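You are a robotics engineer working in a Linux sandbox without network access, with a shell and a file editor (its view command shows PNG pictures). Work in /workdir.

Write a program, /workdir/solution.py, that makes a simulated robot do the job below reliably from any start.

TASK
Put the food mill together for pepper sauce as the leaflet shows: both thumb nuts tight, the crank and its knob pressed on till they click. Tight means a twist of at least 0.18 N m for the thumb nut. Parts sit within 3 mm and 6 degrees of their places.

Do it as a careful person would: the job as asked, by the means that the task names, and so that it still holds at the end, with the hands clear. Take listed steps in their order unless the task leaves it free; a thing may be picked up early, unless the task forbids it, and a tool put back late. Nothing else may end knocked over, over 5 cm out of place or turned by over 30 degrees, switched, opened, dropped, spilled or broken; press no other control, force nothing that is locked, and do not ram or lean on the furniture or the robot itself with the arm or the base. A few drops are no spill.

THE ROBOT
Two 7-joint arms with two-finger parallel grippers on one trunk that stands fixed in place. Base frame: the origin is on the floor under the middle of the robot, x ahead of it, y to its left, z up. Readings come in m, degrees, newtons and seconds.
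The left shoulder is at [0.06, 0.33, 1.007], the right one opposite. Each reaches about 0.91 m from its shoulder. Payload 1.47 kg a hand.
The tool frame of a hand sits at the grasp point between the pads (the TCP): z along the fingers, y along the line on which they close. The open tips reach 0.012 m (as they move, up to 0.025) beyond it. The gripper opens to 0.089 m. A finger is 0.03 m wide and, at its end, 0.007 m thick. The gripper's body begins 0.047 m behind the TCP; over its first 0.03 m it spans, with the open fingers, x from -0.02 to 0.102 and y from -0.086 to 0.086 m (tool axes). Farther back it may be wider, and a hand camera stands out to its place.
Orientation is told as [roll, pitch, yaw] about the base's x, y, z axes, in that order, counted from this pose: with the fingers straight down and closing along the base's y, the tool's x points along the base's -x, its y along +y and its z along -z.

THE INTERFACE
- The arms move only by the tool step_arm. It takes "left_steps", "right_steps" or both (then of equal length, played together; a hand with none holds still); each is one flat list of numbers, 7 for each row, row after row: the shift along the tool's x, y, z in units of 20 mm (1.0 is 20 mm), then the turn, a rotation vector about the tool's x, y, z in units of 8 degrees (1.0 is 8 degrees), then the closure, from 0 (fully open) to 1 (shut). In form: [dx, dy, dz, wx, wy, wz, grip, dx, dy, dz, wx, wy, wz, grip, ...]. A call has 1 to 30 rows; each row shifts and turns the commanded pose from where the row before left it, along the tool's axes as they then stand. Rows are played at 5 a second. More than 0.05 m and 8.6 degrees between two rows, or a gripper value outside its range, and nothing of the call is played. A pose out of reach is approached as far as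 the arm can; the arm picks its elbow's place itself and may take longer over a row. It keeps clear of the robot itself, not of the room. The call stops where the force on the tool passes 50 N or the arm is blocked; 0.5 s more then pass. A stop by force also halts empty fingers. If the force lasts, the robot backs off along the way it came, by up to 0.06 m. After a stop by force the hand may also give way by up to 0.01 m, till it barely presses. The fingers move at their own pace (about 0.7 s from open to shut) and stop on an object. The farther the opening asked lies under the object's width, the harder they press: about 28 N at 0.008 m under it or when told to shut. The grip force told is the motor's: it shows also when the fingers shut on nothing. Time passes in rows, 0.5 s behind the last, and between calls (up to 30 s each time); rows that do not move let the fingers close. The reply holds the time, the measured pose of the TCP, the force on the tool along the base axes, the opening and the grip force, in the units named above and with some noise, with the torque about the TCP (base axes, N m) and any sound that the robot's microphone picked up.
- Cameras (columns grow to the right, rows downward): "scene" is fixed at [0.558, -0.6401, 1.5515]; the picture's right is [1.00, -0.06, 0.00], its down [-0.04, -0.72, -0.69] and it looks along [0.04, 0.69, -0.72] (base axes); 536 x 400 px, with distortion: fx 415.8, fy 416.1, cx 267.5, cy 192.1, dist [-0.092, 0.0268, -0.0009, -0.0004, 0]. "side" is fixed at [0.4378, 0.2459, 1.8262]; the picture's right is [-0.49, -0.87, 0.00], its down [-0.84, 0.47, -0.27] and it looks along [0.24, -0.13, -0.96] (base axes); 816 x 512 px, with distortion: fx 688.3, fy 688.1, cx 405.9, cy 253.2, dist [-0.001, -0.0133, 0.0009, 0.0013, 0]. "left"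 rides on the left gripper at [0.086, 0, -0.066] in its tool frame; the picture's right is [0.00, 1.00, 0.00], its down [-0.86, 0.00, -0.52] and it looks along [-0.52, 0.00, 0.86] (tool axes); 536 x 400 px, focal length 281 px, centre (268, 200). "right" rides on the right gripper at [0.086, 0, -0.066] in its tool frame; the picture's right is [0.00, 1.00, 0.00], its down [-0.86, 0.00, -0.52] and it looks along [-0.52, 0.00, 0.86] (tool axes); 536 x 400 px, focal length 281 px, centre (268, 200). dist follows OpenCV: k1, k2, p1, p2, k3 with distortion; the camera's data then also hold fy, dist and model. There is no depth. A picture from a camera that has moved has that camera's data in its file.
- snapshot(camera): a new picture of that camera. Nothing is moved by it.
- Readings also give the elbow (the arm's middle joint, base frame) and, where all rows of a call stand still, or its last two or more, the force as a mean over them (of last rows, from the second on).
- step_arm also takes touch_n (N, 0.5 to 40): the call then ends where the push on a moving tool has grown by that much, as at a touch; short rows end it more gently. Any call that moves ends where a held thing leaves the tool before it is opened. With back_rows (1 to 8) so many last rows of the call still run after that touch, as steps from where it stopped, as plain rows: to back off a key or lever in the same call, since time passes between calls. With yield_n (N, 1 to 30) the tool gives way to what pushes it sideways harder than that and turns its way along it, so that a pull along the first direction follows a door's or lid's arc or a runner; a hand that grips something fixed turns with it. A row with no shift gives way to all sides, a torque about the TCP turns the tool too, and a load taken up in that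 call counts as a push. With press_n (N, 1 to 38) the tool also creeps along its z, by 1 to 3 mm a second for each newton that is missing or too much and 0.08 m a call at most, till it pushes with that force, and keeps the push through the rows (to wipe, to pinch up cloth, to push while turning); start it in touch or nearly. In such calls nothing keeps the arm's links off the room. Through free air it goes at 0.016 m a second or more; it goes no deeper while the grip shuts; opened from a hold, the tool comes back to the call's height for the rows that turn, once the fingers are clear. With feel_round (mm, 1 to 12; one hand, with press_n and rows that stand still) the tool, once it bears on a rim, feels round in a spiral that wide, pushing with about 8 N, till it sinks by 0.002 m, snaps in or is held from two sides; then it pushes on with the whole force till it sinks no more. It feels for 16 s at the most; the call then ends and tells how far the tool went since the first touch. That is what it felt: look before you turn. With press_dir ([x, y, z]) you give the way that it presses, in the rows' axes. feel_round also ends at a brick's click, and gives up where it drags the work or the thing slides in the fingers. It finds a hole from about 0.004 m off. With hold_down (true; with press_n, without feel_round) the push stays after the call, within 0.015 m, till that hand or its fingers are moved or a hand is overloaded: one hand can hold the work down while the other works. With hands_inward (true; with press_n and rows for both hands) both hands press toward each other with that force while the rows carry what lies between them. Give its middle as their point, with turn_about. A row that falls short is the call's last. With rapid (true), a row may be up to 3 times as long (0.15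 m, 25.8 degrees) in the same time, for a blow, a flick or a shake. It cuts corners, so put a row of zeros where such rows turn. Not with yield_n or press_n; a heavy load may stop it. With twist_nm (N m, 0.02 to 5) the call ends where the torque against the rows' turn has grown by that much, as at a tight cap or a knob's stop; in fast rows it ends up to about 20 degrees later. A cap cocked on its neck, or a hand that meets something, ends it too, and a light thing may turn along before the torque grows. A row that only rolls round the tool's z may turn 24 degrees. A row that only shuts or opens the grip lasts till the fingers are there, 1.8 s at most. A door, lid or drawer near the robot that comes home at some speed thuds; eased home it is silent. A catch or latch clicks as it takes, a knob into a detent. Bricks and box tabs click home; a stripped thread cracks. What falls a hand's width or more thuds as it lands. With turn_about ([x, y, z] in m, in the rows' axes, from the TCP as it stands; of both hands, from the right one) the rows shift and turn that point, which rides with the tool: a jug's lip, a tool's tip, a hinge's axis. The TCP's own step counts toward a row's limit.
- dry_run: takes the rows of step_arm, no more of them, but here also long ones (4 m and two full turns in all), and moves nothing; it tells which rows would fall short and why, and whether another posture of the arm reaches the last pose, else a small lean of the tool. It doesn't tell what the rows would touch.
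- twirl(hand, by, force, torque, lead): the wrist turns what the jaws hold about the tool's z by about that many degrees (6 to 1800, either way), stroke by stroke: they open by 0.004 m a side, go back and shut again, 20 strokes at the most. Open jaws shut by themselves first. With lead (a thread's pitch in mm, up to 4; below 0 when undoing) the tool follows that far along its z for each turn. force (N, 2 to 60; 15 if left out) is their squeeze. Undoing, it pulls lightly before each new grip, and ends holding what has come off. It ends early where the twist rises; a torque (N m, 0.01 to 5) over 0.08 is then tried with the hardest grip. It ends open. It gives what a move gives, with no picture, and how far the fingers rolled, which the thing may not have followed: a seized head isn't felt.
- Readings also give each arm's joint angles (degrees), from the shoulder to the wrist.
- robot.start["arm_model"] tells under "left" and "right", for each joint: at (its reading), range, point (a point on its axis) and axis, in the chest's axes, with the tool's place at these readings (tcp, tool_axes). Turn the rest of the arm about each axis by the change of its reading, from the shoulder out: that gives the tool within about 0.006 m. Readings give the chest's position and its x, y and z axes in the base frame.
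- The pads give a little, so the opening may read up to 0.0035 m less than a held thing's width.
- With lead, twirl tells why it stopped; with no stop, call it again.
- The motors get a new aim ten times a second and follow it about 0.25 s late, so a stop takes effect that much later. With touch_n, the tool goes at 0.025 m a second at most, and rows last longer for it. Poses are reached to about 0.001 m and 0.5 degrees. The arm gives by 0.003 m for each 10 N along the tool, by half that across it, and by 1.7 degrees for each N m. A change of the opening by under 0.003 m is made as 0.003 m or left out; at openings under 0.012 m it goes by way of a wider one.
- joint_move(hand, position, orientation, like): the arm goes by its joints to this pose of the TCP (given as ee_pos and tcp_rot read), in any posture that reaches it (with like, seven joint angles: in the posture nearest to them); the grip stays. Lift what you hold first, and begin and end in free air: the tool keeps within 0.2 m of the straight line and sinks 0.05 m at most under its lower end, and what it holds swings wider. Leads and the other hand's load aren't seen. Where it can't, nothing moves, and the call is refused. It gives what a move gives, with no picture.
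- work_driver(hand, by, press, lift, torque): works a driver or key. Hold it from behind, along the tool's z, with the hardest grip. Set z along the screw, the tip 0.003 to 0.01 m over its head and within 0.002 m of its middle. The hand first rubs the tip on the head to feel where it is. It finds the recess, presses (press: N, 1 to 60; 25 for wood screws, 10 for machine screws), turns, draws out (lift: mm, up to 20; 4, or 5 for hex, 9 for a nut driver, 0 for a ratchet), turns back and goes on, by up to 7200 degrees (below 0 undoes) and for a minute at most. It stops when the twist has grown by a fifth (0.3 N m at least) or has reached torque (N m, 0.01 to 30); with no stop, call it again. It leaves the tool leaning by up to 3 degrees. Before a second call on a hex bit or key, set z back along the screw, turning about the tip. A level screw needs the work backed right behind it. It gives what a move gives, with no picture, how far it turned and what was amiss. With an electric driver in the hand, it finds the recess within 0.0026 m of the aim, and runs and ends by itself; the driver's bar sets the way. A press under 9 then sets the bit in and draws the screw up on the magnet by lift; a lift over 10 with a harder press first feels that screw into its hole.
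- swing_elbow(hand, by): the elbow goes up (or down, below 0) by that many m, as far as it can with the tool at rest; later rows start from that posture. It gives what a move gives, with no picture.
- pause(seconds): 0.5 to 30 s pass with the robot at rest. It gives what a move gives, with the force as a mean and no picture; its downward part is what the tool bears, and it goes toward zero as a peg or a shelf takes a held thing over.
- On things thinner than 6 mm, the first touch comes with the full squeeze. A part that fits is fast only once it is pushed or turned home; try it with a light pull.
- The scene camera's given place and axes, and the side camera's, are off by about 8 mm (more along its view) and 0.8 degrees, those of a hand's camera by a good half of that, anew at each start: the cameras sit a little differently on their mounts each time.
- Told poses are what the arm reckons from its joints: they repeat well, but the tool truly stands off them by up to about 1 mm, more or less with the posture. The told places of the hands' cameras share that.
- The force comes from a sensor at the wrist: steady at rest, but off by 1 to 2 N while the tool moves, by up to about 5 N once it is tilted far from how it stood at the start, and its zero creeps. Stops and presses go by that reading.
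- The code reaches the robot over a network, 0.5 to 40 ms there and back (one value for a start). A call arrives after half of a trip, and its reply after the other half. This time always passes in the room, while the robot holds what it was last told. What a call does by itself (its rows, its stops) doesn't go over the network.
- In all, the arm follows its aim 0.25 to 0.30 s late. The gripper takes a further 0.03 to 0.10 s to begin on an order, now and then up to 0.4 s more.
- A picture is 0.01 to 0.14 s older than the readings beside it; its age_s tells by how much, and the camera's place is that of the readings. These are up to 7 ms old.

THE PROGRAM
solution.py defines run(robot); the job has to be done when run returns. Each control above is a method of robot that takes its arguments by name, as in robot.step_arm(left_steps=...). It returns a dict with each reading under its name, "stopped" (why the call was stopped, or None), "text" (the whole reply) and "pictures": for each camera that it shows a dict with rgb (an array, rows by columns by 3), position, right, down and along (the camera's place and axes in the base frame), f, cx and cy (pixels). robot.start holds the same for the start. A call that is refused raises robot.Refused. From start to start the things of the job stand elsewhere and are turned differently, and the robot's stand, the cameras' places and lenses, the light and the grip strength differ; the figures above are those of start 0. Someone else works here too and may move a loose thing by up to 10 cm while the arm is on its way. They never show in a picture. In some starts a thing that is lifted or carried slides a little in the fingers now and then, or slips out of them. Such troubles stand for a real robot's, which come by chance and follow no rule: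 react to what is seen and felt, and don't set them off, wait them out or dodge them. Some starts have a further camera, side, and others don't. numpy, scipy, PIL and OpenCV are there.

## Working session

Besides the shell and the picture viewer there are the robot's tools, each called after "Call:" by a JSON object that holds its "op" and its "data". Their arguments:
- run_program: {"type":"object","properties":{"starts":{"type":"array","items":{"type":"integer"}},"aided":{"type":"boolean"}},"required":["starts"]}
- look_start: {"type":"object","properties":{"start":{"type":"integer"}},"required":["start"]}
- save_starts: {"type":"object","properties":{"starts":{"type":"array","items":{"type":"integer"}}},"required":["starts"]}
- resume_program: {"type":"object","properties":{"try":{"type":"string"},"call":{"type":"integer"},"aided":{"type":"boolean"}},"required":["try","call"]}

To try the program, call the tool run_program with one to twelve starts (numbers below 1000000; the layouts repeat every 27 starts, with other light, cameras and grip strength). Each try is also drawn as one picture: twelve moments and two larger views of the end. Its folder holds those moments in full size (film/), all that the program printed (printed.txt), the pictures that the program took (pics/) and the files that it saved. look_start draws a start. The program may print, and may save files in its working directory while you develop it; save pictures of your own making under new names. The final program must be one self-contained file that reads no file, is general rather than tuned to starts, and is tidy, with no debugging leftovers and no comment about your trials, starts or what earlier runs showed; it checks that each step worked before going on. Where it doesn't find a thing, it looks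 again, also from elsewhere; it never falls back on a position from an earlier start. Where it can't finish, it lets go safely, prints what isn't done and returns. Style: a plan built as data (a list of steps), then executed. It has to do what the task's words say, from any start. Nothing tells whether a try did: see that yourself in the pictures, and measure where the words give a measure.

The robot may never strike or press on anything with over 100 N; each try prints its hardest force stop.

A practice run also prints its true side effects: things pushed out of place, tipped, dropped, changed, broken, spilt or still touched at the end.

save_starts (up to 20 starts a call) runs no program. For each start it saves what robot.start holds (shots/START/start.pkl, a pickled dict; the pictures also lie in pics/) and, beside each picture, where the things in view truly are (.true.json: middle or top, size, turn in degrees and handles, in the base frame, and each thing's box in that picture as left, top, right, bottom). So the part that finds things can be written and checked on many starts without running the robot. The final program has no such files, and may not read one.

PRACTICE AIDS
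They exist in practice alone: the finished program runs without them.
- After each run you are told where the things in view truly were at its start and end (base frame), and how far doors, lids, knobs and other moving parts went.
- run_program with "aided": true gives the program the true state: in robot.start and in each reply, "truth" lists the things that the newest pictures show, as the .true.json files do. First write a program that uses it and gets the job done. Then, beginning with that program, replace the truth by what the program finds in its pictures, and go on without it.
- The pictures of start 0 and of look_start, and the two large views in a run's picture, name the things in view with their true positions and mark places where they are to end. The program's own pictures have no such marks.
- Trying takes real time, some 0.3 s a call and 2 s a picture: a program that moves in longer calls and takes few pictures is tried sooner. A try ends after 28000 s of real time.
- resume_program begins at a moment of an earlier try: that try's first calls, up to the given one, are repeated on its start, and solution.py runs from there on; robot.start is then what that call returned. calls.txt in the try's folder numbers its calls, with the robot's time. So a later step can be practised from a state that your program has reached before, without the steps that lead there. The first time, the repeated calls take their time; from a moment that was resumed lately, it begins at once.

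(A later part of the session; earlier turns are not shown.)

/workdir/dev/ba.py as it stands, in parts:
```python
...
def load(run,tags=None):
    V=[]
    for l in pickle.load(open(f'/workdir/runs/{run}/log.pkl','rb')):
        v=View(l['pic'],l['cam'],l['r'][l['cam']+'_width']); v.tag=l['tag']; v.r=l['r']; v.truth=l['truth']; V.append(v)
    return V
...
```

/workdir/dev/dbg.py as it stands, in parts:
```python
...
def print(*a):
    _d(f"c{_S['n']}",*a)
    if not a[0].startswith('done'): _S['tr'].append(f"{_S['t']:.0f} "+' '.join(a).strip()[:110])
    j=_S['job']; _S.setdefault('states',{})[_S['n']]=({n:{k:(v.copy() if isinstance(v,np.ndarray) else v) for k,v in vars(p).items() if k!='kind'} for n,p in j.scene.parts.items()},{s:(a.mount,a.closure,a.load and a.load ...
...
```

```bash
cd /workdir; cat src/f_job.py
```

```text
# ---------------------------------------------------------------- the job

KINDS = {"bowl": BOWL, "cross bar": BAR, "paddle": PADDLE, "sieve disc": DISC, "left nut": NUT,
         "right nut": NUT, "knob": KNOB, "sleeve": SLEEVE, "crank": CRANK}
# From where each hand looks over the table: x, y, azimuth, tilt.
VIEWPOINTS = {"right": [(0.72, -0.18, 0, 30), (0.59, -0.20, 0, 24)],
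              "left": [(0.72, 0.32, 0, 30), (0.59, 0.33, 0, 24), (0.66, 0.11, -20, 30)]}
THREAD_PITCH = 1 * MM
RUNNING_TWIST, TIGHT_TWIST = 0.14, 0.24     # N m
PUSH_FORCES = (10, 17, 24, 31, 38)          # N
ATTEMPTS = 6


@dataclass(frozen=True)
class Seat:
    """Where a part comes to rest when it is put on. Lengths in mm."""
    base: str
    at: tuple               # in the base's frame
    depth: float            # from where it can first touch anything down to its rest
    studs: float = 0.0      # height over its rest at which it has to find the studs
    twist: float = 0.0      # turn that starts it on a thread


class Job:
    def __init__(self, robot):
        self.arms = {side: Arm(robot, side) for side in VIEWPOINTS}
        self.scene = Scene(KINDS)

    def planner(self, part):
        return Planner(self.scene, list(self.arms.values()), part)

    # ---- getting about

    def aloft(self, arm, tool):
        """The pose, raised as far as needed for the hand and its load to pass over everything."""
        points = hand_skin(0.0)
        if arm.load:
            points = np.r_[points, apply(arm.load_in_tool, arm.load.kind.shape.corners)]
        return raised(tool, max(self.scene.top(but=arm.load) + HEADROOM - apply(tool, points)[:, 2].min(), 0))

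    def fly(self, arm, goal, opening=None):
        """Go up, across and down to goal; the fingers take their new opening up in the air."""
        start, end = self.aloft(arm, arm.pose), self.aloft(arm, goal)
        halfway = shift((start + end)[:3, 3] / 2) @ attitude((heading(start[:3, 0]) + heading(end[:3, 0])) / 2,
                                                             (tilt_of(start) + tilt_of(end)) / 2)
        arm.move(start, self.aloft(arm, halfway), end)
        if opening is not None:
            arm.set_opening(opening)
        if apart(end, goal) > MM:
            arm.move(goal)

    def park(self, but=None):
        for arm in self.arms.values():
            if arm is not but and apart(arm.pose, arm.home) > 0.02:
                self.fly(arm, arm.home)

    def travel(self, arm, goal, opening=None):
        self.park(but=arm)
        self.fly(arm, goal, opening)

    # ---- looking

    def look_from(self, side, x, y, azimuth, tilt):
        arm = self.arms[side]
        goal = self.aloft(arm, shift([x, y, TABLE + 0.275]) @ attitude(azimuth, tilt))
        self.travel(arm, goal, None if arm.load else FULL_OPENING)
        return arm.look()

    def lookouts(self, near):
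        """Pictures of the table from ever other places, beginning near a point."""
        busy = [side for side, arm in self.arms.items() if arm.load]
        places = [(side, *place) for side in busy or VIEWPOINTS for place in VIEWPOINTS[side]]
        for aside in (0, 1, -1):
            for side, x, y, azimuth, tilt in sorted(places, key=lambda p: np.hypot(p[1] + 0.04 - near[0], p[2] - near[1])):
                yield self.look_from(side, x, y + 0.09 * aside, azimuth + 20 * aside, tilt)

    def find(self, part):
        if not any(self.scene.spot(part, [view]) for view in self.lookouts(part.last_seen)):
            raise Trouble(f"the {part.name} is nowhere to be seen")

    def look_at_mill(self, arm):
        """Take a picture and bring the mill and the hand's load up to date."""
        scene, view = self.scene, arm.look()
        if arm.load:
            scene.track_held(arm, view)
        if not scene.track_mill(view):
            found = any(scene.spot_mill(v) for v in itertools.chain([view], self.lookouts(scene.bowl.pose[:3, 3])))
            raise Trouble("the bowl isn't where it was" if found else "the bowl is nowhere to be seen")
        return view

    def seat_pose(self, part, seat, turned_as):
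        """The part's pose on its seat: of those that look alike, the one that is turned most like a given one."""
        pose = self.scene.parts[seat.base].pose @ shift(np.array(seat.at) * MM)
        turn, ahead = heading(turned_as[:3, 0]), heading(self.scene.bowl.pose[:3, 0])
        return shift(pose[:3, 3]) @ yaw(turn + wrap(ahead - turn, part.kind.repeat) if part.kind.repeat else turn)

    # ---- handling

    def close_on(self, arm, part):
        arm.set_opening(0)
        if abs(arm.opening - part.kind.width) > 0.003:
            raise Trouble(f"the fingers didn't get hold of the {part.name}")

    def take(self, part, carry):
        arm, kind = carry.arm, part.kind
        clear = kind.height - kind.low
        self.travel(arm, raised(part.pose @ carry.grip, clear + 0.03), kind.width + SPARE)
        if not self.scene.track_loose(part, arm.look()):
            part.lose()
            raise Trouble(f"the {part.name} isn't where it was")
        tool = part.pose @ carry.grip
        arm.move(raised(tool, clear + 0.006), within=0.001)
        if arm.feel(tool, force=6):
            raise Trouble(f"the fingers met something on their way round the {part.name}")
        self.close_on(arm, part)
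        arm.load, arm.load_in_tool = part, inv(carry.grip)

    def release(self, arm):
        part, arm.load = arm.load, None
        arm.set_opening(part.kind.width + SPARE)
        arm.move(raised(arm.pose, part.kind.height - part.kind.low + 0.02))

    def set_down(self, arm, pose):
        part = arm.load
        tool = pose @ inv(arm.load_in_tool)
        self.travel(arm, raised(tool, 0.03))
        arm.feel(raised(tool, -0.015), force=4)
        self.release(arm)
        part.pose = pose

    def line_up(self, arm, seat):
        """Bring the hand's load straight over its seat. Gives the tool's pose with the load seated."""
        part, base = arm.load, self.scene.parts[seat.base]
        for _ in range(4):
            view = self.look_at_mill(arm)
            if base.kind is CRANK:
                self.scene.track_fitted(base, view)
            pose = self.seat_pose(part, seat, part.pose)
            if self.planner(part).grip_cost(arm, raised(pose, 0.001), inv(arm.load_in_tool)) == np.inf:
                raise Trouble(f"the {part.name} can't be put on as it lies in the fingers")
            tool = pose @ inv(arm.load_in_tool)
            hover = raised(tool, (seat.depth + 6) * MM)
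            if apart(arm.pose, hover) < 0.002 and angle_between(arm.pose, hover) < 2:
                break
            arm.move(hover, within=0.001)
        return tool

    def recover(self):
        """Put down what a hand holds, and take the hands up from the work."""
        for arm in self.arms.values():
            part = arm.load
            if part and arm.opening < 0.003:
                arm.load = None
                part.lose()
            elif part:
                planner, hold = self.planner(part), inv(arm.load_in_tool)
                poses = (pose @ yaw(0 if part.kind.repeat else heading(part.pose[:3, 0])) for pose in planner.free_poses(part.pose))
                pose = next((pose for pose in poses if planner.grip_cost(arm, raised(pose, 0.01), hold) < 2), None)
                if pose is None:
                    raise Trouble(f"there is no room to put the {part.name} down")
                self.set_down(arm, pose)
            elif arm.closure == 1 and arm.opening > 0.003:
                arm.set_opening(arm.opening + SPARE)
            if apart(arm.pose, self.aloft(arm, arm.pose)) > MM:
                arm.move(self.aloft(arm, arm.pose))

    # ---- the steps

    def survey(self):
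        for arm in self.arms.values():
            if arm.mount is None:
                arm.unfold()
        views = [self.look_from(side, *place) for side, places in VIEWPOINTS.items() for place in places]
        for part in self.scene.parts.values():
            if part.pose is None and not self.scene.spot(part, views):
                self.find(part)
        left, right = self.scene.parts["left nut"], self.scene.parts["right nut"]
        left.pose, right.pose = sorted((left.pose, right.pose), key=lambda p: norm(p[:3, 3] - self.arms["left"].shoulder))

    def put(self, name, seat):
        part = self.scene.parts[name]
        if part.pose is None:
            self.find(part)
        goal = self.seat_pose(part, seat, part.pose)
        if not self.planner(part).carry(part.pose, goal, seat.twist):
            relay = self.planner(part).relay(goal, seat.twist)
            self.take(part, relay)
            self.set_down(relay.arm, relay.goal)
        carry = self.planner(part).carry(part.pose, goal, seat.twist)
        arm = carry.arm
        self.take(part, carry)
        self.travel(arm, self.aloft(arm, carry.goal @ carry.grip))

        tool = self.line_up(arm, seat)
        axis = self.seat_pose(part, seat, part.pose)[:3, 3]
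        way = [raised(tool, (seat.depth + 2) * MM)]
        if seat.studs:
            sway = (0, 0.7, 1.4, 0.7, 0, -0.7, -1.4, -0.7, 0, 0.7, 0)
            way += [raised(about(axis, yaw(a)) @ tool, (seat.studs - 0.6 * i) * MM) for i, a in enumerate(sway)]
        arm.feel(*way, raised(tool, -0.005), force=8 if seat.studs else 4)
        part.clicked = arm.heard_click
        self.look_at_mill(arm)
        if apart(part.pose, self.seat_pose(part, seat, part.pose)) > 0.0025 or lean(part.pose) > 4:
            raise Trouble(f"the {name} didn't go down onto its seat")
        if seat.twist:
            self.turn(arm, part, seat.twist, TIGHT_TWIST)
        self.release(arm)
        part.pose, part.fitted = self.seat_pose(part, seat, part.pose), True
        if not self.scene.track_fitted(part, self.look_at_mill(arm)):
            part.lose()
            raise Trouble(f"the {name} doesn't show on its seat")

    def turn(self, arm, nut, angle, twist=None):
        """Turn the hand clockwise round a nut, following its thread. Tells whether the twist rose that high."""
        step = 23 if lean(arm.aim) > 178 else 8.4
        turns = np.linspace(0, angle, int(abs(angle) / step) + 2)[1:]
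        centre = arm.aim[:3, 3] if step > 10 else nut.pose[:3, 3]
        axis = arm.aim[:3, 2] if step > 10 else -UP
        way = [shift(axis * THREAD_PITCH * a / 360) @ about(centre, spin(axis * a)) @ arm.aim for a in turns]
        return arm.follow(way, **({"twist_nm": twist} if twist else {}))

    def tighten(self, name):
        nut, bar = self.scene.parts[name], self.scene.parts["cross bar"]
        arm, tilt, azimuth, stroke = self.planner(nut).strokes()
        hold, opening = grip(NUT, azimuth, tilt), NUT.width + 0.014
        seated = bar.pose[2, 3] + 0.01

        def regrip():
            if not self.scene.track_fitted(nut, self.look_at_mill(arm)):
                raise Trouble(f"the {name} doesn't show on its stud")
            tool = shift(nut.pose[:3, 3]) @ hold
            if apart(arm.pose, tool) > 0.001 or angle_between(arm.pose, tool) > 1:
                arm.move(tool)
            self.close_on(arm, nut)

        def swing_back():
            arm.set_opening(opening)
            self.turn(arm, nut, -((azimuth - heading(arm.aim[:3, 0]) + 20) % 360 - 20))

        self.travel(arm, raised(shift(nut.pose[:3, 3]) @ hold, 0.03), opening)
        self.scene.track_fitted(nut, self.look_at_mill(arm))
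        arm.move(raised(shift(nut.pose[:3, 3]) @ hold, 0.018), within=0.001)
        if arm.feel(shift(nut.pose[:3, 3]) @ hold, force=6):
            raise Trouble(f"the fingers met something on their way round the {name}")
        for _ in range(int(9 * 360 / stroke) + 4):
            regrip()
            resisted = self.turn(arm, nut, stroke, RUNNING_TWIST)
            turned = (azimuth - heading(arm.pose[:3, 0]) + 20) % 360 - 20
            nut.pose[2, 3] = max(nut.pose[2, 3] - THREAD_PITCH * turned / 360, seated)
            swing_back()
            if resisted:
                regrip()
                if self.turn(arm, nut, 20, TIGHT_TWIST):
                    break
                swing_back()
        else:
            raise Trouble(f"the {name} doesn't get tight")
        self.turn(arm, nut, 20)     # finger-tight: on until the pads slip
        arm.set_opening(opening)
        arm.move(raised(arm.pose, 0.03))
        if nut.pose[2, 3] > seated + 0.002:
            raise Trouble(f"the {name} is stuck above the bar")

    def press(self, name):
        part = self.scene.parts[name]
        if part.clicked:
            return
        arm, hold = self.planner(part).push()
        top = shift(part.pose[:3, 3] + UP * part.kind.height)
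        self.travel(arm, raised(top @ hold, 0.02), part.kind.width + SPARE)
        if not self.scene.track_fitted(part, self.look_at_mill(arm)):
            raise Trouble(f"the {name} doesn't show on its seat")
        tool = shift(part.pose[:3, 3] + UP * part.kind.height) @ hold
        arm.set_opening(0)
        if not arm.feel(raised(tool, 0.008), raised(tool, -0.008), force=3):
            raise Trouble(f"the fingers missed the {name}")
        for force in PUSH_FORCES:
            if arm.heard_click:
                break
            relief = ((tool - arm.pose)[:3, 3] + 0.3 * MM * arm.force) * [1, 1, 0]
            arm.aim = arm.pose
            arm.follow([shift(np.clip(relief, -0.002, 0.002)) @ arm.pose] * 5,
                       press_n=force, press_dir=(-arm.pose[2, :3]).tolist(), hold_down=True)
        part.clicked = arm.heard_click
        arm.move(raised(tool, 0.02))
        if not part.clicked:
            raise Trouble(f"the {name} didn't click")
        part.pose = raised(part.pose, -0.0015)


@dataclass(frozen=True)
class Step:
    text: str
    action: object
    arguments: tuple = ()


PLAN = [
    Step("find the parts", Job.survey),
    Step("put the sieve disc into the bowl", Job.put, ("sieve disc", Seat("bowl", (0, 0, 59.5), 95))),
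    Step("put the paddle on the disc's pin", Job.put, ("paddle", Seat("sieve disc", (0, 0, 2.6), 22))),
    Step("put the sleeve on the shaft", Job.put, ("sleeve", Seat("paddle", (0, 0, 45.2), 74))),
    Step("put the cross bar on", Job.put, ("cross bar", Seat("bowl", (0, 0, 130.8), 50, studs=19.5))),
    Step("start the left thumb nut", Job.put, ("left nut", Seat("bowl", (-STUD_X, 0, 146.8), 4, twist=45))),
    Step("tighten the left thumb nut", Job.tighten, ("left nut",)),
    Step("start the right thumb nut", Job.put, ("right nut", Seat("bowl", (STUD_X, 0, 146.8), 4, twist=45))),
    Step("tighten the right thumb nut", Job.tighten, ("right nut",)),
    Step("put the crank on the shaft", Job.put, ("crank", Seat("cross bar", (0, 0, 34.4), 16))),
    Step("press the crank till it clicks", Job.press, ("crank",)),
    Step("put the knob on the crank", Job.put, ("knob", Seat("crank", (CRANK_PIN_X, 0, 6.3), 17))),
    Step("press the knob till it clicks", Job.press, ("knob",)),
    Step("take the hands clear", Job.park),
]


def attempt(robot, action, *arguments):
    """Carry out an action. Tells whether it worked, and prints why if it didn't."""
    try:
        action(*arguments)
    except (Trouble, robot.Refused) as trouble:
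        print(f"  trouble: {trouble}")
        return False
    return True


def run(robot):
    job = Job(robot)
    for number, step in enumerate(PLAN):
        for _ in range(ATTEMPTS):
            if attempt(robot, step.action, job, *step.arguments):
                print(f"done: {step.text}")
                break
            attempt(robot, job.recover)
        else:
            attempt(robot, job.park)
            print("not done:", "; ".join(rest.text for rest in PLAN[number:]))
            return
    print("The food mill is put together.")
```

```bash
cd /workdir; for s in 9 10 18; do echo == $s; grep -B6 "didn't go down" runs/017_start$s/dbg.txt | cut -c1-170; done; echo; grep -n -A12 "done: start the left" runs/016_start7/dbg.txt | cut -c1-150;  grep -n -B14 "done: tighten" runs/016_start7/dbg.txt | cut -c1-150; cat dev/ev.py
```

```text
== 9
112   v16 track_mill bowl q0.86/0.62 e[-0.4 0.1 -0.9] a0.1 0.2s
114   v17 track_held sleeve q0.71/0.61 e[0.4 0.2 -0.8] lean0.3/1 0.1s
114   v17 track_mill bowl q0.85/0.61 e[-0.7 0.1 -1.0] a0.1 0.2s
120   c58 l {'touch_n': 4} [682.7 104.0 878.9] F [-0.1 0.6 0.8] Mz -0.03 w 0.0209 27.8 stopped in row 23 (left hand): touch
120   v18 track_held sleeve q0.61/0.47 e[0.9 -0.1 1.3] 0.1s
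120   v18 track_mill bowl q0.79/0.36 e[-0.6 -0.1 -0.9] a0.1 0.2s
120 c59   trouble: the sleeve didn't go down onto its seat
== 10
134   v21 track_mill bowl q0.88/0.44 e[-1.2 -1.0 -0.3] a0.5 0.1s
135   v22 track_held cross bar q0.78/0.53 e[-0.3 -1.2 -0.4] a0.3 0.2s
135   v22 track_mill bowl q0.87/0.45 e[-1.2 -0.7 -0.1] a0.5 0.1s
141   c74 l {'touch_n': 8} [663.6 126.8 901.5] F [-1.0 0.0 5.9] Mz 0.03 w 0.026 28.2
141   v23 track_held cross bar q0.65/0.47 e[0.1 3.0 0.1] a-0.7 lean3.7/0 0.2s
141   v23 track_mill bowl q0.86/0.41 e[-1.1 -0.6 0.0] a0.4 0.2s
141 c75   trouble: the cross bar didn't go down onto its seat
== 18
136   v21 track_mill bowl q0.78/0.45 e[-1.2 -1.8 -0.8] a-0.2 0.1s
138   v22 track_held cross bar q0.80/0.55 e[-0.0 -1.2 -0.6] a-0.2 lean0.6/1 0.2s
138   v22 track_mill bowl q0.80/0.43 e[-1.1 -1.6 -0.6] a-0.2 0.1s
144   c74 l {'touch_n': 8} [655.4 93.8 901.5] F [0.4 0.0 0.5] Mz 0.0 w 0.0259 28.1 stopped in row 25 (left hand): touch
144   v23 track_held cross bar q0.82/0.49 e[0.2 -1.9 2.3] a-0.2 lean1.8/0 0.2s
144   v23 track_mill bowl q0.79/0.36 e[-1.2 -1.6 -0.8] a-0.2 0.2s
144 c75   trouble: the cross bar didn't go down onto its seat
--
166   v25 track_mill bowl q0.79/0.44 e[-1.3 -1.9 -0.6] a-0.4 0.1s
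167   v26 track_held cross bar q0.75/0.58 e[-0.1 -1.2 -0.8] a-0.3 lean0.2/1 0.2s
167   v26 track_mill bowl q0.79/0.44 e[-1.0 -1.7 -0.6] a-0.5 0.1s
173   c92 l {'touch_n': 8} [656.0 93.0 901.2] F [-1.7 1.5 5.7] Mz -0.02 w 0.0259 27.9
173   v27 track_held cross bar q0.80/0.46 e[-0.4 -2.0 0.7] a-0.6 lean1.5/0 0.2s
173   v27 track_mill bowl q0.79/0.35 e[-1.0 -1.5 -0.8] a-0.5 0.2s
173 c93   trouble: the cross bar didn't go down onto its seat

76:163 c96 done: start the left thumb nut
77-170   v30 track_mill bowl q0.75/0.52 e[-0.2 -0.7 -0.1] a0.1 0.2s
78-170   v30 track_fitted left nut q0.84/1.00 e[0.0 -0.2 0.0] 0.0s
79-173   c102 l {'touch_n': 6} [714.2 204.1 916.4] F [0.0 0.2 0.2] Mz 0.02 w 0.0407 0.0
80-173   v31 track_mill bowl q0.79/0.33 e[-0.1 -0.7 -0.2] a0.0 0.2s
81-173   v31 track_fitted left nut q0.81/1.00 e[0.1 -0.1 0.1] 0.0s
82-177   c105 l {'twist_nm': 0.14} [715.0 206.2 915.7] F [0.7 3.6 0.4] Mz 0.02 w 0.0269 27.4
83-181   v32 track_mill bowl q0.79/0.32 e[-0.7 -0.4 -0.2] a-0.1 0.2s
84-181   v32 track_fitted left nut q0.83/1.00 e[0.8 0.5 0.6] 0.0s
85-186   c111 l {'twist_nm': 0.14} [714.2 205.5 914.1] F [-0.7 0.1 0.2] Mz -0.01 w 0.0269 27.9
86-189   v33 track_mill bowl q0.79/0.33 e[-0.1 -1.0 -0.2] a-0.2 0.2s
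87-189   v33 track_fitted left nut q0.81/1.00 e[0.6 0.1 1.1] 0.0s
88-193   c116 l {'twist_nm': 0.14} [714.2 205.6 913.9] F [-0.2 -0.2 0.8] Mz 0.02 w 0.0269 28.0
96-214   v36 track_fitted left nut q0.84/1.00 e[0.4 0.4 1.2] 0.0s
97-218   c132 l {'twist_nm': 0.14} [714.7 206.4 912.4] F [0.4 -0.3 0.1] Mz 0.02 w 0.0269 27.5
98-221   v37 track_mill bowl q0.79/0.33 e[-0.1 -1.1 -0.2] a0.4 0.2s
99-221   v37 track_fitted left nut q0.84/1.00 e[0.1 0.4 0.6] 0.0s
100-226   c138 l {'twist_nm': 0.14} [715.3 207.1 911.1] F [0.4 2.5 0.1] Mz 0.02 w 0.0265 27.7
101-230   v38 track_mill bowl q0.79/0.31 e[-0.1 -1.0 -0.2] a0.5 0.2s
102-230   v38 track_fitted left nut q0.85/1.00 e[0.1 0.6 1.0] 0.0s
103-234   c143 l {'twist_nm': 0.14} [715.7 207.1 911.3] F [-0.2 2.5 0.1] Mz 0.04 w 0.0265 28.1
104-238   v39 track_mill bowl q0.81/0.31 e[-1.1 -0.7 -0.2] a0.2 0.2s
105-238   v39 track_fitted left nut q0.86/1.00 e[0.5 0.0 0.3] 0.0s
106-243   c149 l {'twist_nm': 0.14} [715.3 207.9 909.8] F [0.6 1.7 0.0] Mz -0.07 w 0.026 27.4 stopped in row 11 (left hand): twist
107-246   v40 track_mill bowl q0.77/0.31 e[-0.1 -0.5 -0.2] a0.3 0.2s
108-246   v40 track_fitted left nut q0.81/1.00 e[0.4 0.1 0.7] 0.0s
109-249   c154 l {'twist_nm': 0.24} [714.9 206.9 910.2] F [1.0 0.5 0.1] Mz -0.24 w 0.026 27.8 stopped in row 1 (left hand): twist
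110:252 c157 done: tighten the left thumb nut
--
216-510   v76 track_fitted right nut q0.81/1.00 e[0.6 -0.4 0.2] 0.0s
217-514   c352 l {'twist_nm': 0.24} [713.4 -6.7 913.1] F [1.4 1.0 1.2] Mz -0.01 w 0.026 27.4
218-516   v77 track_mill bowl q0.90/0.23 e[-0.2 -0.9 -0.4] a-0.4 0.2s
219-516   v77 track_fitted right nut q0.81/1.00 e[0.3 -0.1 -0.1] 0.0s
220-521   c357 l {'twist_nm': 0.14} [720.0 0.8 913.1] F [0.3 -1.1 1.5] Mz 0.06 w 0.0269 27.9 stopped in row 14 (left hand): twist
221-525   v78 track_mill bowl q0.86/0.22 e[-0.3 -0.6 -0.2] a0.1 0.2s
222-525   v78 track_fitted right nut q0.85/1.00 e[0.9 -0.9 0.8] 0.0s
223-528   c363 l {'twist_nm': 0.24} [715.1 -8.2 913.0] F [3.7 -1.3 1.0] Mz -0.04 w 0.0269 27.7
224-530   v79 track_mill bowl q0.88/0.24 e[-0.8 -0.5 -0.3] a0.5 0.2s
225-530   v79 track_fitted right nut q0.83/1.00 e[1.2 -0.1 0.7] 0.0s
226-536   c369 l {'twist_nm': 0.14} [717.3 -4.0 912.5] F [-0.6 -1.9 1.8] Mz -0.07 w 0.026 27.8 stopped in row 13 (left hand): twist
227-541   v80 track_mill bowl q0.79/0.31 e[-0.9 -1.4 -0.4] a-0.4 0.2s
228-541   v80 track_fitted right nut q0.84/1.00 e[0.5 -0.9 0.5] 0.0s
229-544   c375 l {'twist_nm': 0.24} [714.4 -12.5 913.4] F [1.2 1.6 2.0] Mz -0.03 w 0.0265 27.8 stopped in row 3 (left hand): twist
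230:548 c378 done: tighten the right thumb nut
"""summary of aided debug runs: python3 dev/ev.py 016"""
import sys,glob,pickle,re,numpy as np
for f in sorted(glob.glob(f'/workdir/runs/{sys.argv[1]}*')):
    L=open(f+'/dbg.txt').read().split('\n'); out=[]
    q={}
    for l in L:
        m=re.search(r'v\d+ (track\w+|spot) (.*) q([-\d.]+)/',l)
        if m and float(m[3])>=.4: q.setdefault(m[1],[]).append((float(m[3]),m[2]))
    print(f.split('/')[-1],L[-2][:40],'|',' '.join(f"{k[-4:]}:{min(v)[0]}({min(v)[1][-5:]})" for k,v in q.items()))
    try: a,e=pickle.load(open(f+'/end.pkl','rb'))
    except Exception: continue
    log=pickle.load(open(f+'/log.pkl','rb'))
    # nut turn relative to the bowl between first sitting on the stud and the end
    for nm in('left nut','right nut'):
        first=last=None
        for v in log:
            p=v['parts'][nm][0]; T=v['truth'] or []
            b=[t for t in T if t['name']=='food mill bowl']; n=[t for t in T if t['name']=='thumb nut' and p is not None and np.linalg.norm(p[:3,3]+[0,0,.008]-t['centre'])<.006]
            if b and n and .88<n[0]['centre'][2]<.8965:
                last=n[0]['yaw']-b[0]['yaw']
                if first is None: first=last
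        if first is not None: out.append(f"{nm[0]}:{(first-last+180)%360-180:.0f}")
    print('    past seat',*out)
```

```bash
cd /workdir; sed -n 128,230p runs/016_start7/dbg.txt | grep -v track_mill | cut -c1-135 | sed 's/track_fitted right nut//; s/ (left hand)//; s/stopped in//'; cd dev; python3 - <<'P'
import pickle,numpy as np
log=pickle.load(open('/workdir/runs/016_start7/log.pkl','rb'))
for i in range(46,83,2):
    T=log[i]['truth']; b=[t for t in T if t['name']=='food mill bowl']; n=[t for t in T if t['name']=='thumb nut' and t['centre'][1]<.1]
    print(i,b and (b[0]['centre'],b[0]['yaw']),n and (n[0]['centre'],n[0]['yaw']))
P
```

```text
288   v47  q0.84/1.00 e[0.8 -0.3 -0.1] 0.0s
293   c185 l {'twist_nm': 0.14} [717.0 20.4 918.1] F [-1.7 -0.4 1.5] Mz 0.03 w 0.0265 27.9  row 14: twist
297   v48  q0.83/1.00 e[1.1 -0.8 -0.5] 0.0s
300   c191 l {'twist_nm': 0.24} [712.1 12.3 917.5] F [2.0 1.5 1.0] Mz -0.02 w 0.0269 28.3
302   v49  q0.80/1.00 e[0.2 -0.3 0.4] 0.0s
307   c196 l {'twist_nm': 0.14} [716.9 20.1 917.8] F [-1.9 0.3 1.6] Mz 0.03 w 0.026 27.4  row 14: twist
311   v50  q0.84/1.00 e[0.1 -0.4 0.3] 0.0s
314   c201 l {'twist_nm': 0.24} [711.5 11.4 917.7] F [1.2 1.4 1.1] Mz -0.04 w 0.0269 27.9
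317   v51  q0.85/1.00 e[0.6 -0.2 0.3] 0.0s
324   c207 l {'twist_nm': 0.14} [717.7 18.4 918.4] F [-0.1 -0.3 1.4] Mz 0.07 w 0.0265 27.8  row 14: twist
328   v52  q0.78/1.00 e[0.6 -0.8 -0.2] 0.0s
332   c213 l {'twist_nm': 0.24} [713.2 8.8 917.5] F [4.5 1.3 1.2] Mz 0.0 w 0.0269 27.4
334   v53  q0.83/1.00 e[0.1 -0.3 0.1] 0.0s
339   c218 l {'twist_nm': 0.14} [718.5 17.4 917.4] F [0.3 -1.0 1.4] Mz 0.06 w 0.0269 27.6  row 14: twist
343   v54  q0.81/1.00 e[0.6 -0.9 0.6] 0.0s
346   c224 l {'twist_nm': 0.24} [713.4 8.0 916.3] F [2.2 2.6 0.8] Mz 0.0 w 0.0265 27.4
348   v55  q0.83/1.00 e[1.4 -0.4 0.8] 0.0s
354   c230 l {'twist_nm': 0.14} [718.3 13.9 917.6] F [-0.2 -0.7 1.5] Mz 0.03 w 0.0269 28.3  row 13: twist
358   v56  q0.81/1.00 e[0.9 -0.2 0.6] 0.0s
361   c236 l {'twist_nm': 0.24} [713.5 6.7 917.6] F [2.1 1.5 1.1] Mz -0.02 w 0.026 27.8
363   v57  q0.83/1.00 e[1.1 -0.5 0.5] 0.0s
369   c242 l {'twist_nm': 0.14} [717.7 12.9 916.7] F [-0.7 -0.6 1.6] Mz 0.04 w 0.0269 27.9  row 13: twist
373   v58  q0.82/1.00 e[0.5 -0.4 0.4] 0.0s
377   c248 l {'twist_nm': 0.24} [713.8 6.0 917.7] F [2.2 0.8 1.0] Mz 0.0 w 0.026 28.3
379   v59  q0.77/1.00 e[0.3 -0.4 0.3] 0.0s
384   c253 l {'twist_nm': 0.14} [717.9 12.8 917.1] F [-0.9 -0.8 1.6] Mz 0.12 w 0.0269 28.4  row 15: twist
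389   v60  q0.86/1.00 e[0.4 -0.9 0.9] 0.0s
392   c259 l {'twist_nm': 0.24} [712.2 5.6 915.9] F [4.5 0.9 1.0] Mz 0.02 w 0.0269 28.0
394   v61  q0.81/1.00 e[0.6 0.0 1.0] 0.0s
399   c264 l {'twist_nm': 0.14} [716.3 13.5 915.5] F [-2.0 0.6 1.8] Mz 0.03 w 0.026 27.7  row 13: twist
403   v62  q0.85/1.00 e[0.7 -0.4 0.9] 0.0s
406   c270 l {'twist_nm': 0.24} [712.7 4.4 917.4] F [1.8 0.9 0.9] Mz 0.0 w 0.0269 27.8
408   v63  q0.84/1.00 e[1.3 -0.9 0.7] 0.0s
415   c276 l {'twist_nm': 0.14} [718.7 11.6 914.9] F [-0.7 -1.1 1.7] Mz 0.06 w 0.026 27.9  row 14: twist
419   v64  q0.83/1.00 e[0.4 -0.8 0.4] 0.0s
422   c282 l {'twist_nm': 0.24} [714.1 2.7 915.9] F [2.1 1.5 0.9] Mz -0.01 w 0.0269 28.4
424   v65  q0.84/1.00 e[1.2 -0.5 0.2] 0.0s
431   c288 l {'twist_nm': 0.14} [719.0 9.4 915.8] F [-1.1 0.3 1.2] Mz 0.04 w 0.0269 28.1  row 15: twist
435   v66  q0.80/1.00 e[0.9 -0.4 0.7] 0.0s
438   c294 l {'twist_nm': 0.24} [713.5 1.9 915.9] F [1.7 0.7 0.9] Mz 0.02 w 0.0265 28.3
440   v67  q0.81/1.00 e[1.2 -0.7 0.8] 0.0s
446   c300 l {'twist_nm': 0.14} [718.5 7.6 914.6] F [0.7 -1.2 1.6] Mz 0.05 w 0.0269 27.8  row 14: twist
450   v68  q0.84/1.00 e[0.5 -1.1 0.7] 0.0s
454   c306 l {'twist_nm': 0.24} [713.5 -0.6 915.0] F [1.7 1.2 0.9] Mz -0.02 w 0.0265 28.0
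456   v69  q0.79/1.00 e[1.2 -0.8 0.5] 0.0s
462   c312 l {'twist_nm': 0.14} [717.8 5.3 914.8] F [-1.9 -0.3 1.5] Mz 0.05 w 0.0265 28.1  row 14: twist
466   v70  q0.85/1.00 e[1.2 -0.2 0.4] 0.0s
469   c318 l {'twist_nm': 0.24} [712.2 -2.6 914.0] F [1.8 1.1 0.9] Mz -0.01 w 0.0269 27.4
471   v71  q0.85/1.00 e[0.4 -0.6 0.2] 0.0s
477   c324 l {'twist_nm': 0.14} [718.0 3.8 914.3] F [-0.9 -0.9 1.5] Mz 0.06 w 0.026 27.6  row 14: twist
481   v72  q0.83/1.00 e[1.1 -1.0 0.9] 0.0s
485   c330 l {'twist_nm': 0.24} [713.5 -4.1 914.7] F [1.5 1.0 0.7] Mz 0.0 w 0.0269 28.0
487   v73  q0.82/1.00 e[0.3 -0.3 0.9] 0.0s
492   c335 l {'twist_nm': 0.14} [718.5 3.7 914.6] F [-1.4 -0.2 1.5] Mz 0.05 w 0.0269 27.8  row 14: twist
496   v74  q0.81/1.00 e[0.7 -0.9 0.5] 0.0s
499   c341 l {'twist_nm': 0.24} [713.0 -5.0 914.1] F [1.3 2.1 1.3] Mz 0.0 w 0.0265 27.7
501   v75  q0.87/1.00 e[0.8 -0.2 0.5] 0.0s
506   c346 l {'twist_nm': 0.14} [718.4 2.4 913.8] F [-1.9 0.8 1.4] Mz 0.05 w 0.0269 27.8  row 14: twist
510   v76  q0.81/1.00 e[0.6 -0.4 0.2] 0.0s
514   c352 l {'twist_nm': 0.24} [713.4 -6.7 913.1] F [1.4 1.0 1.2] Mz -0.01 w 0.026 27.4
516   v77  q0.81/1.00 e[0.3 -0.1 -0.1] 0.0s
521   c357 l {'twist_nm': 0.14} [720.0 0.8 913.1] F [0.3 -1.1 1.5] Mz 0.06 w 0.0269 27.9  row 14: twist
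525   v78  q0.85/1.00 e[0.9 -0.9 0.8] 0.0s
528   c363 l {'twist_nm': 0.24} [715.1 -8.2 913.0] F [3.7 -1.3 1.0] Mz -0.04 w 0.0269 27.7
530   v79  q0.83/1.00 e[1.2 -0.1 0.7] 0.0s
536   c369 l {'twist_nm': 0.14} [717.3 -4.0 912.5] F [-0.6 -1.9 1.8] Mz -0.07 w 0.026 27.8  row 13: twist
541   v80  q0.84/1.00 e[0.5 -0.9 0.5] 0.0s
544   c375 l {'twist_nm': 0.24} [714.4 -12.5 913.4] F [1.2 1.6 2.0] Mz -0.03 w 0.0265 27.8  row 3: twist
548 c378 done: tighten the right thumb nut
46 ([0.766, 0.112, 0.815], -89.0) ([0.719, 0.015, 0.895], 170.0)
48 ([0.765, 0.111, 0.815], -88.0) ([0.718, 0.014, 0.895], 65.0)
50 ([0.764, 0.111, 0.815], -88.0) ([0.719, 0.013, 0.894], -61.0)
52 ([0.763, 0.11, 0.815], -87.0) ([0.719, 0.011, 0.894], 174.0)
54 ([0.762, 0.109, 0.815], -86.0) ([0.72, 0.01, 0.893], 48.0)
56 ([0.761, 0.108, 0.815], -85.0) ([0.72, 0.008, 0.893], -74.0)
58 ([0.76, 0.107, 0.815], -85.0) ([0.72, 0.007, 0.893], 166.0)
60 ([0.759, 0.106, 0.815], -85.0) ([0.719, 0.007, 0.892], 34.0)
62 ([0.759, 0.106, 0.815], -85.0) ([0.719, 0.006, 0.892], -85.0)
64 ([0.759, 0.105, 0.815], -84.0) ([0.72, 0.005, 0.892], 146.0)
66 ([0.757, 0.104, 0.815], -83.0) ([0.72, 0.003, 0.891], 18.0)
68 ([0.756, 0.103, 0.815], -83.0) ([0.72, 0.002, 0.891], -109.0)
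70 ([0.755, 0.101, 0.815], -82.0) ([0.719, -0.001, 0.891], 125.0)
72 ([0.754, 0.1, 0.815], -81.0) ([0.719, -0.002, 0.89], -2.0)
74 ([0.753, 0.099, 0.815], -81.0) ([0.72, -0.003, 0.89], -129.0)
76 ([0.752, 0.098, 0.815], -80.0) ([0.72, -0.005, 0.89], 105.0)
78 ([0.751, 0.097, 0.815], -79.0) ([0.721, -0.006, 0.889], -24.0)
80 ([0.75, 0.094, 0.815], -78.0) ([0.721, -0.01, 0.889], -134.0)
82 ([0.749, 0.093, 0.815], -78.0) ([0.721, -0.011, 0.889], -148.0)
```

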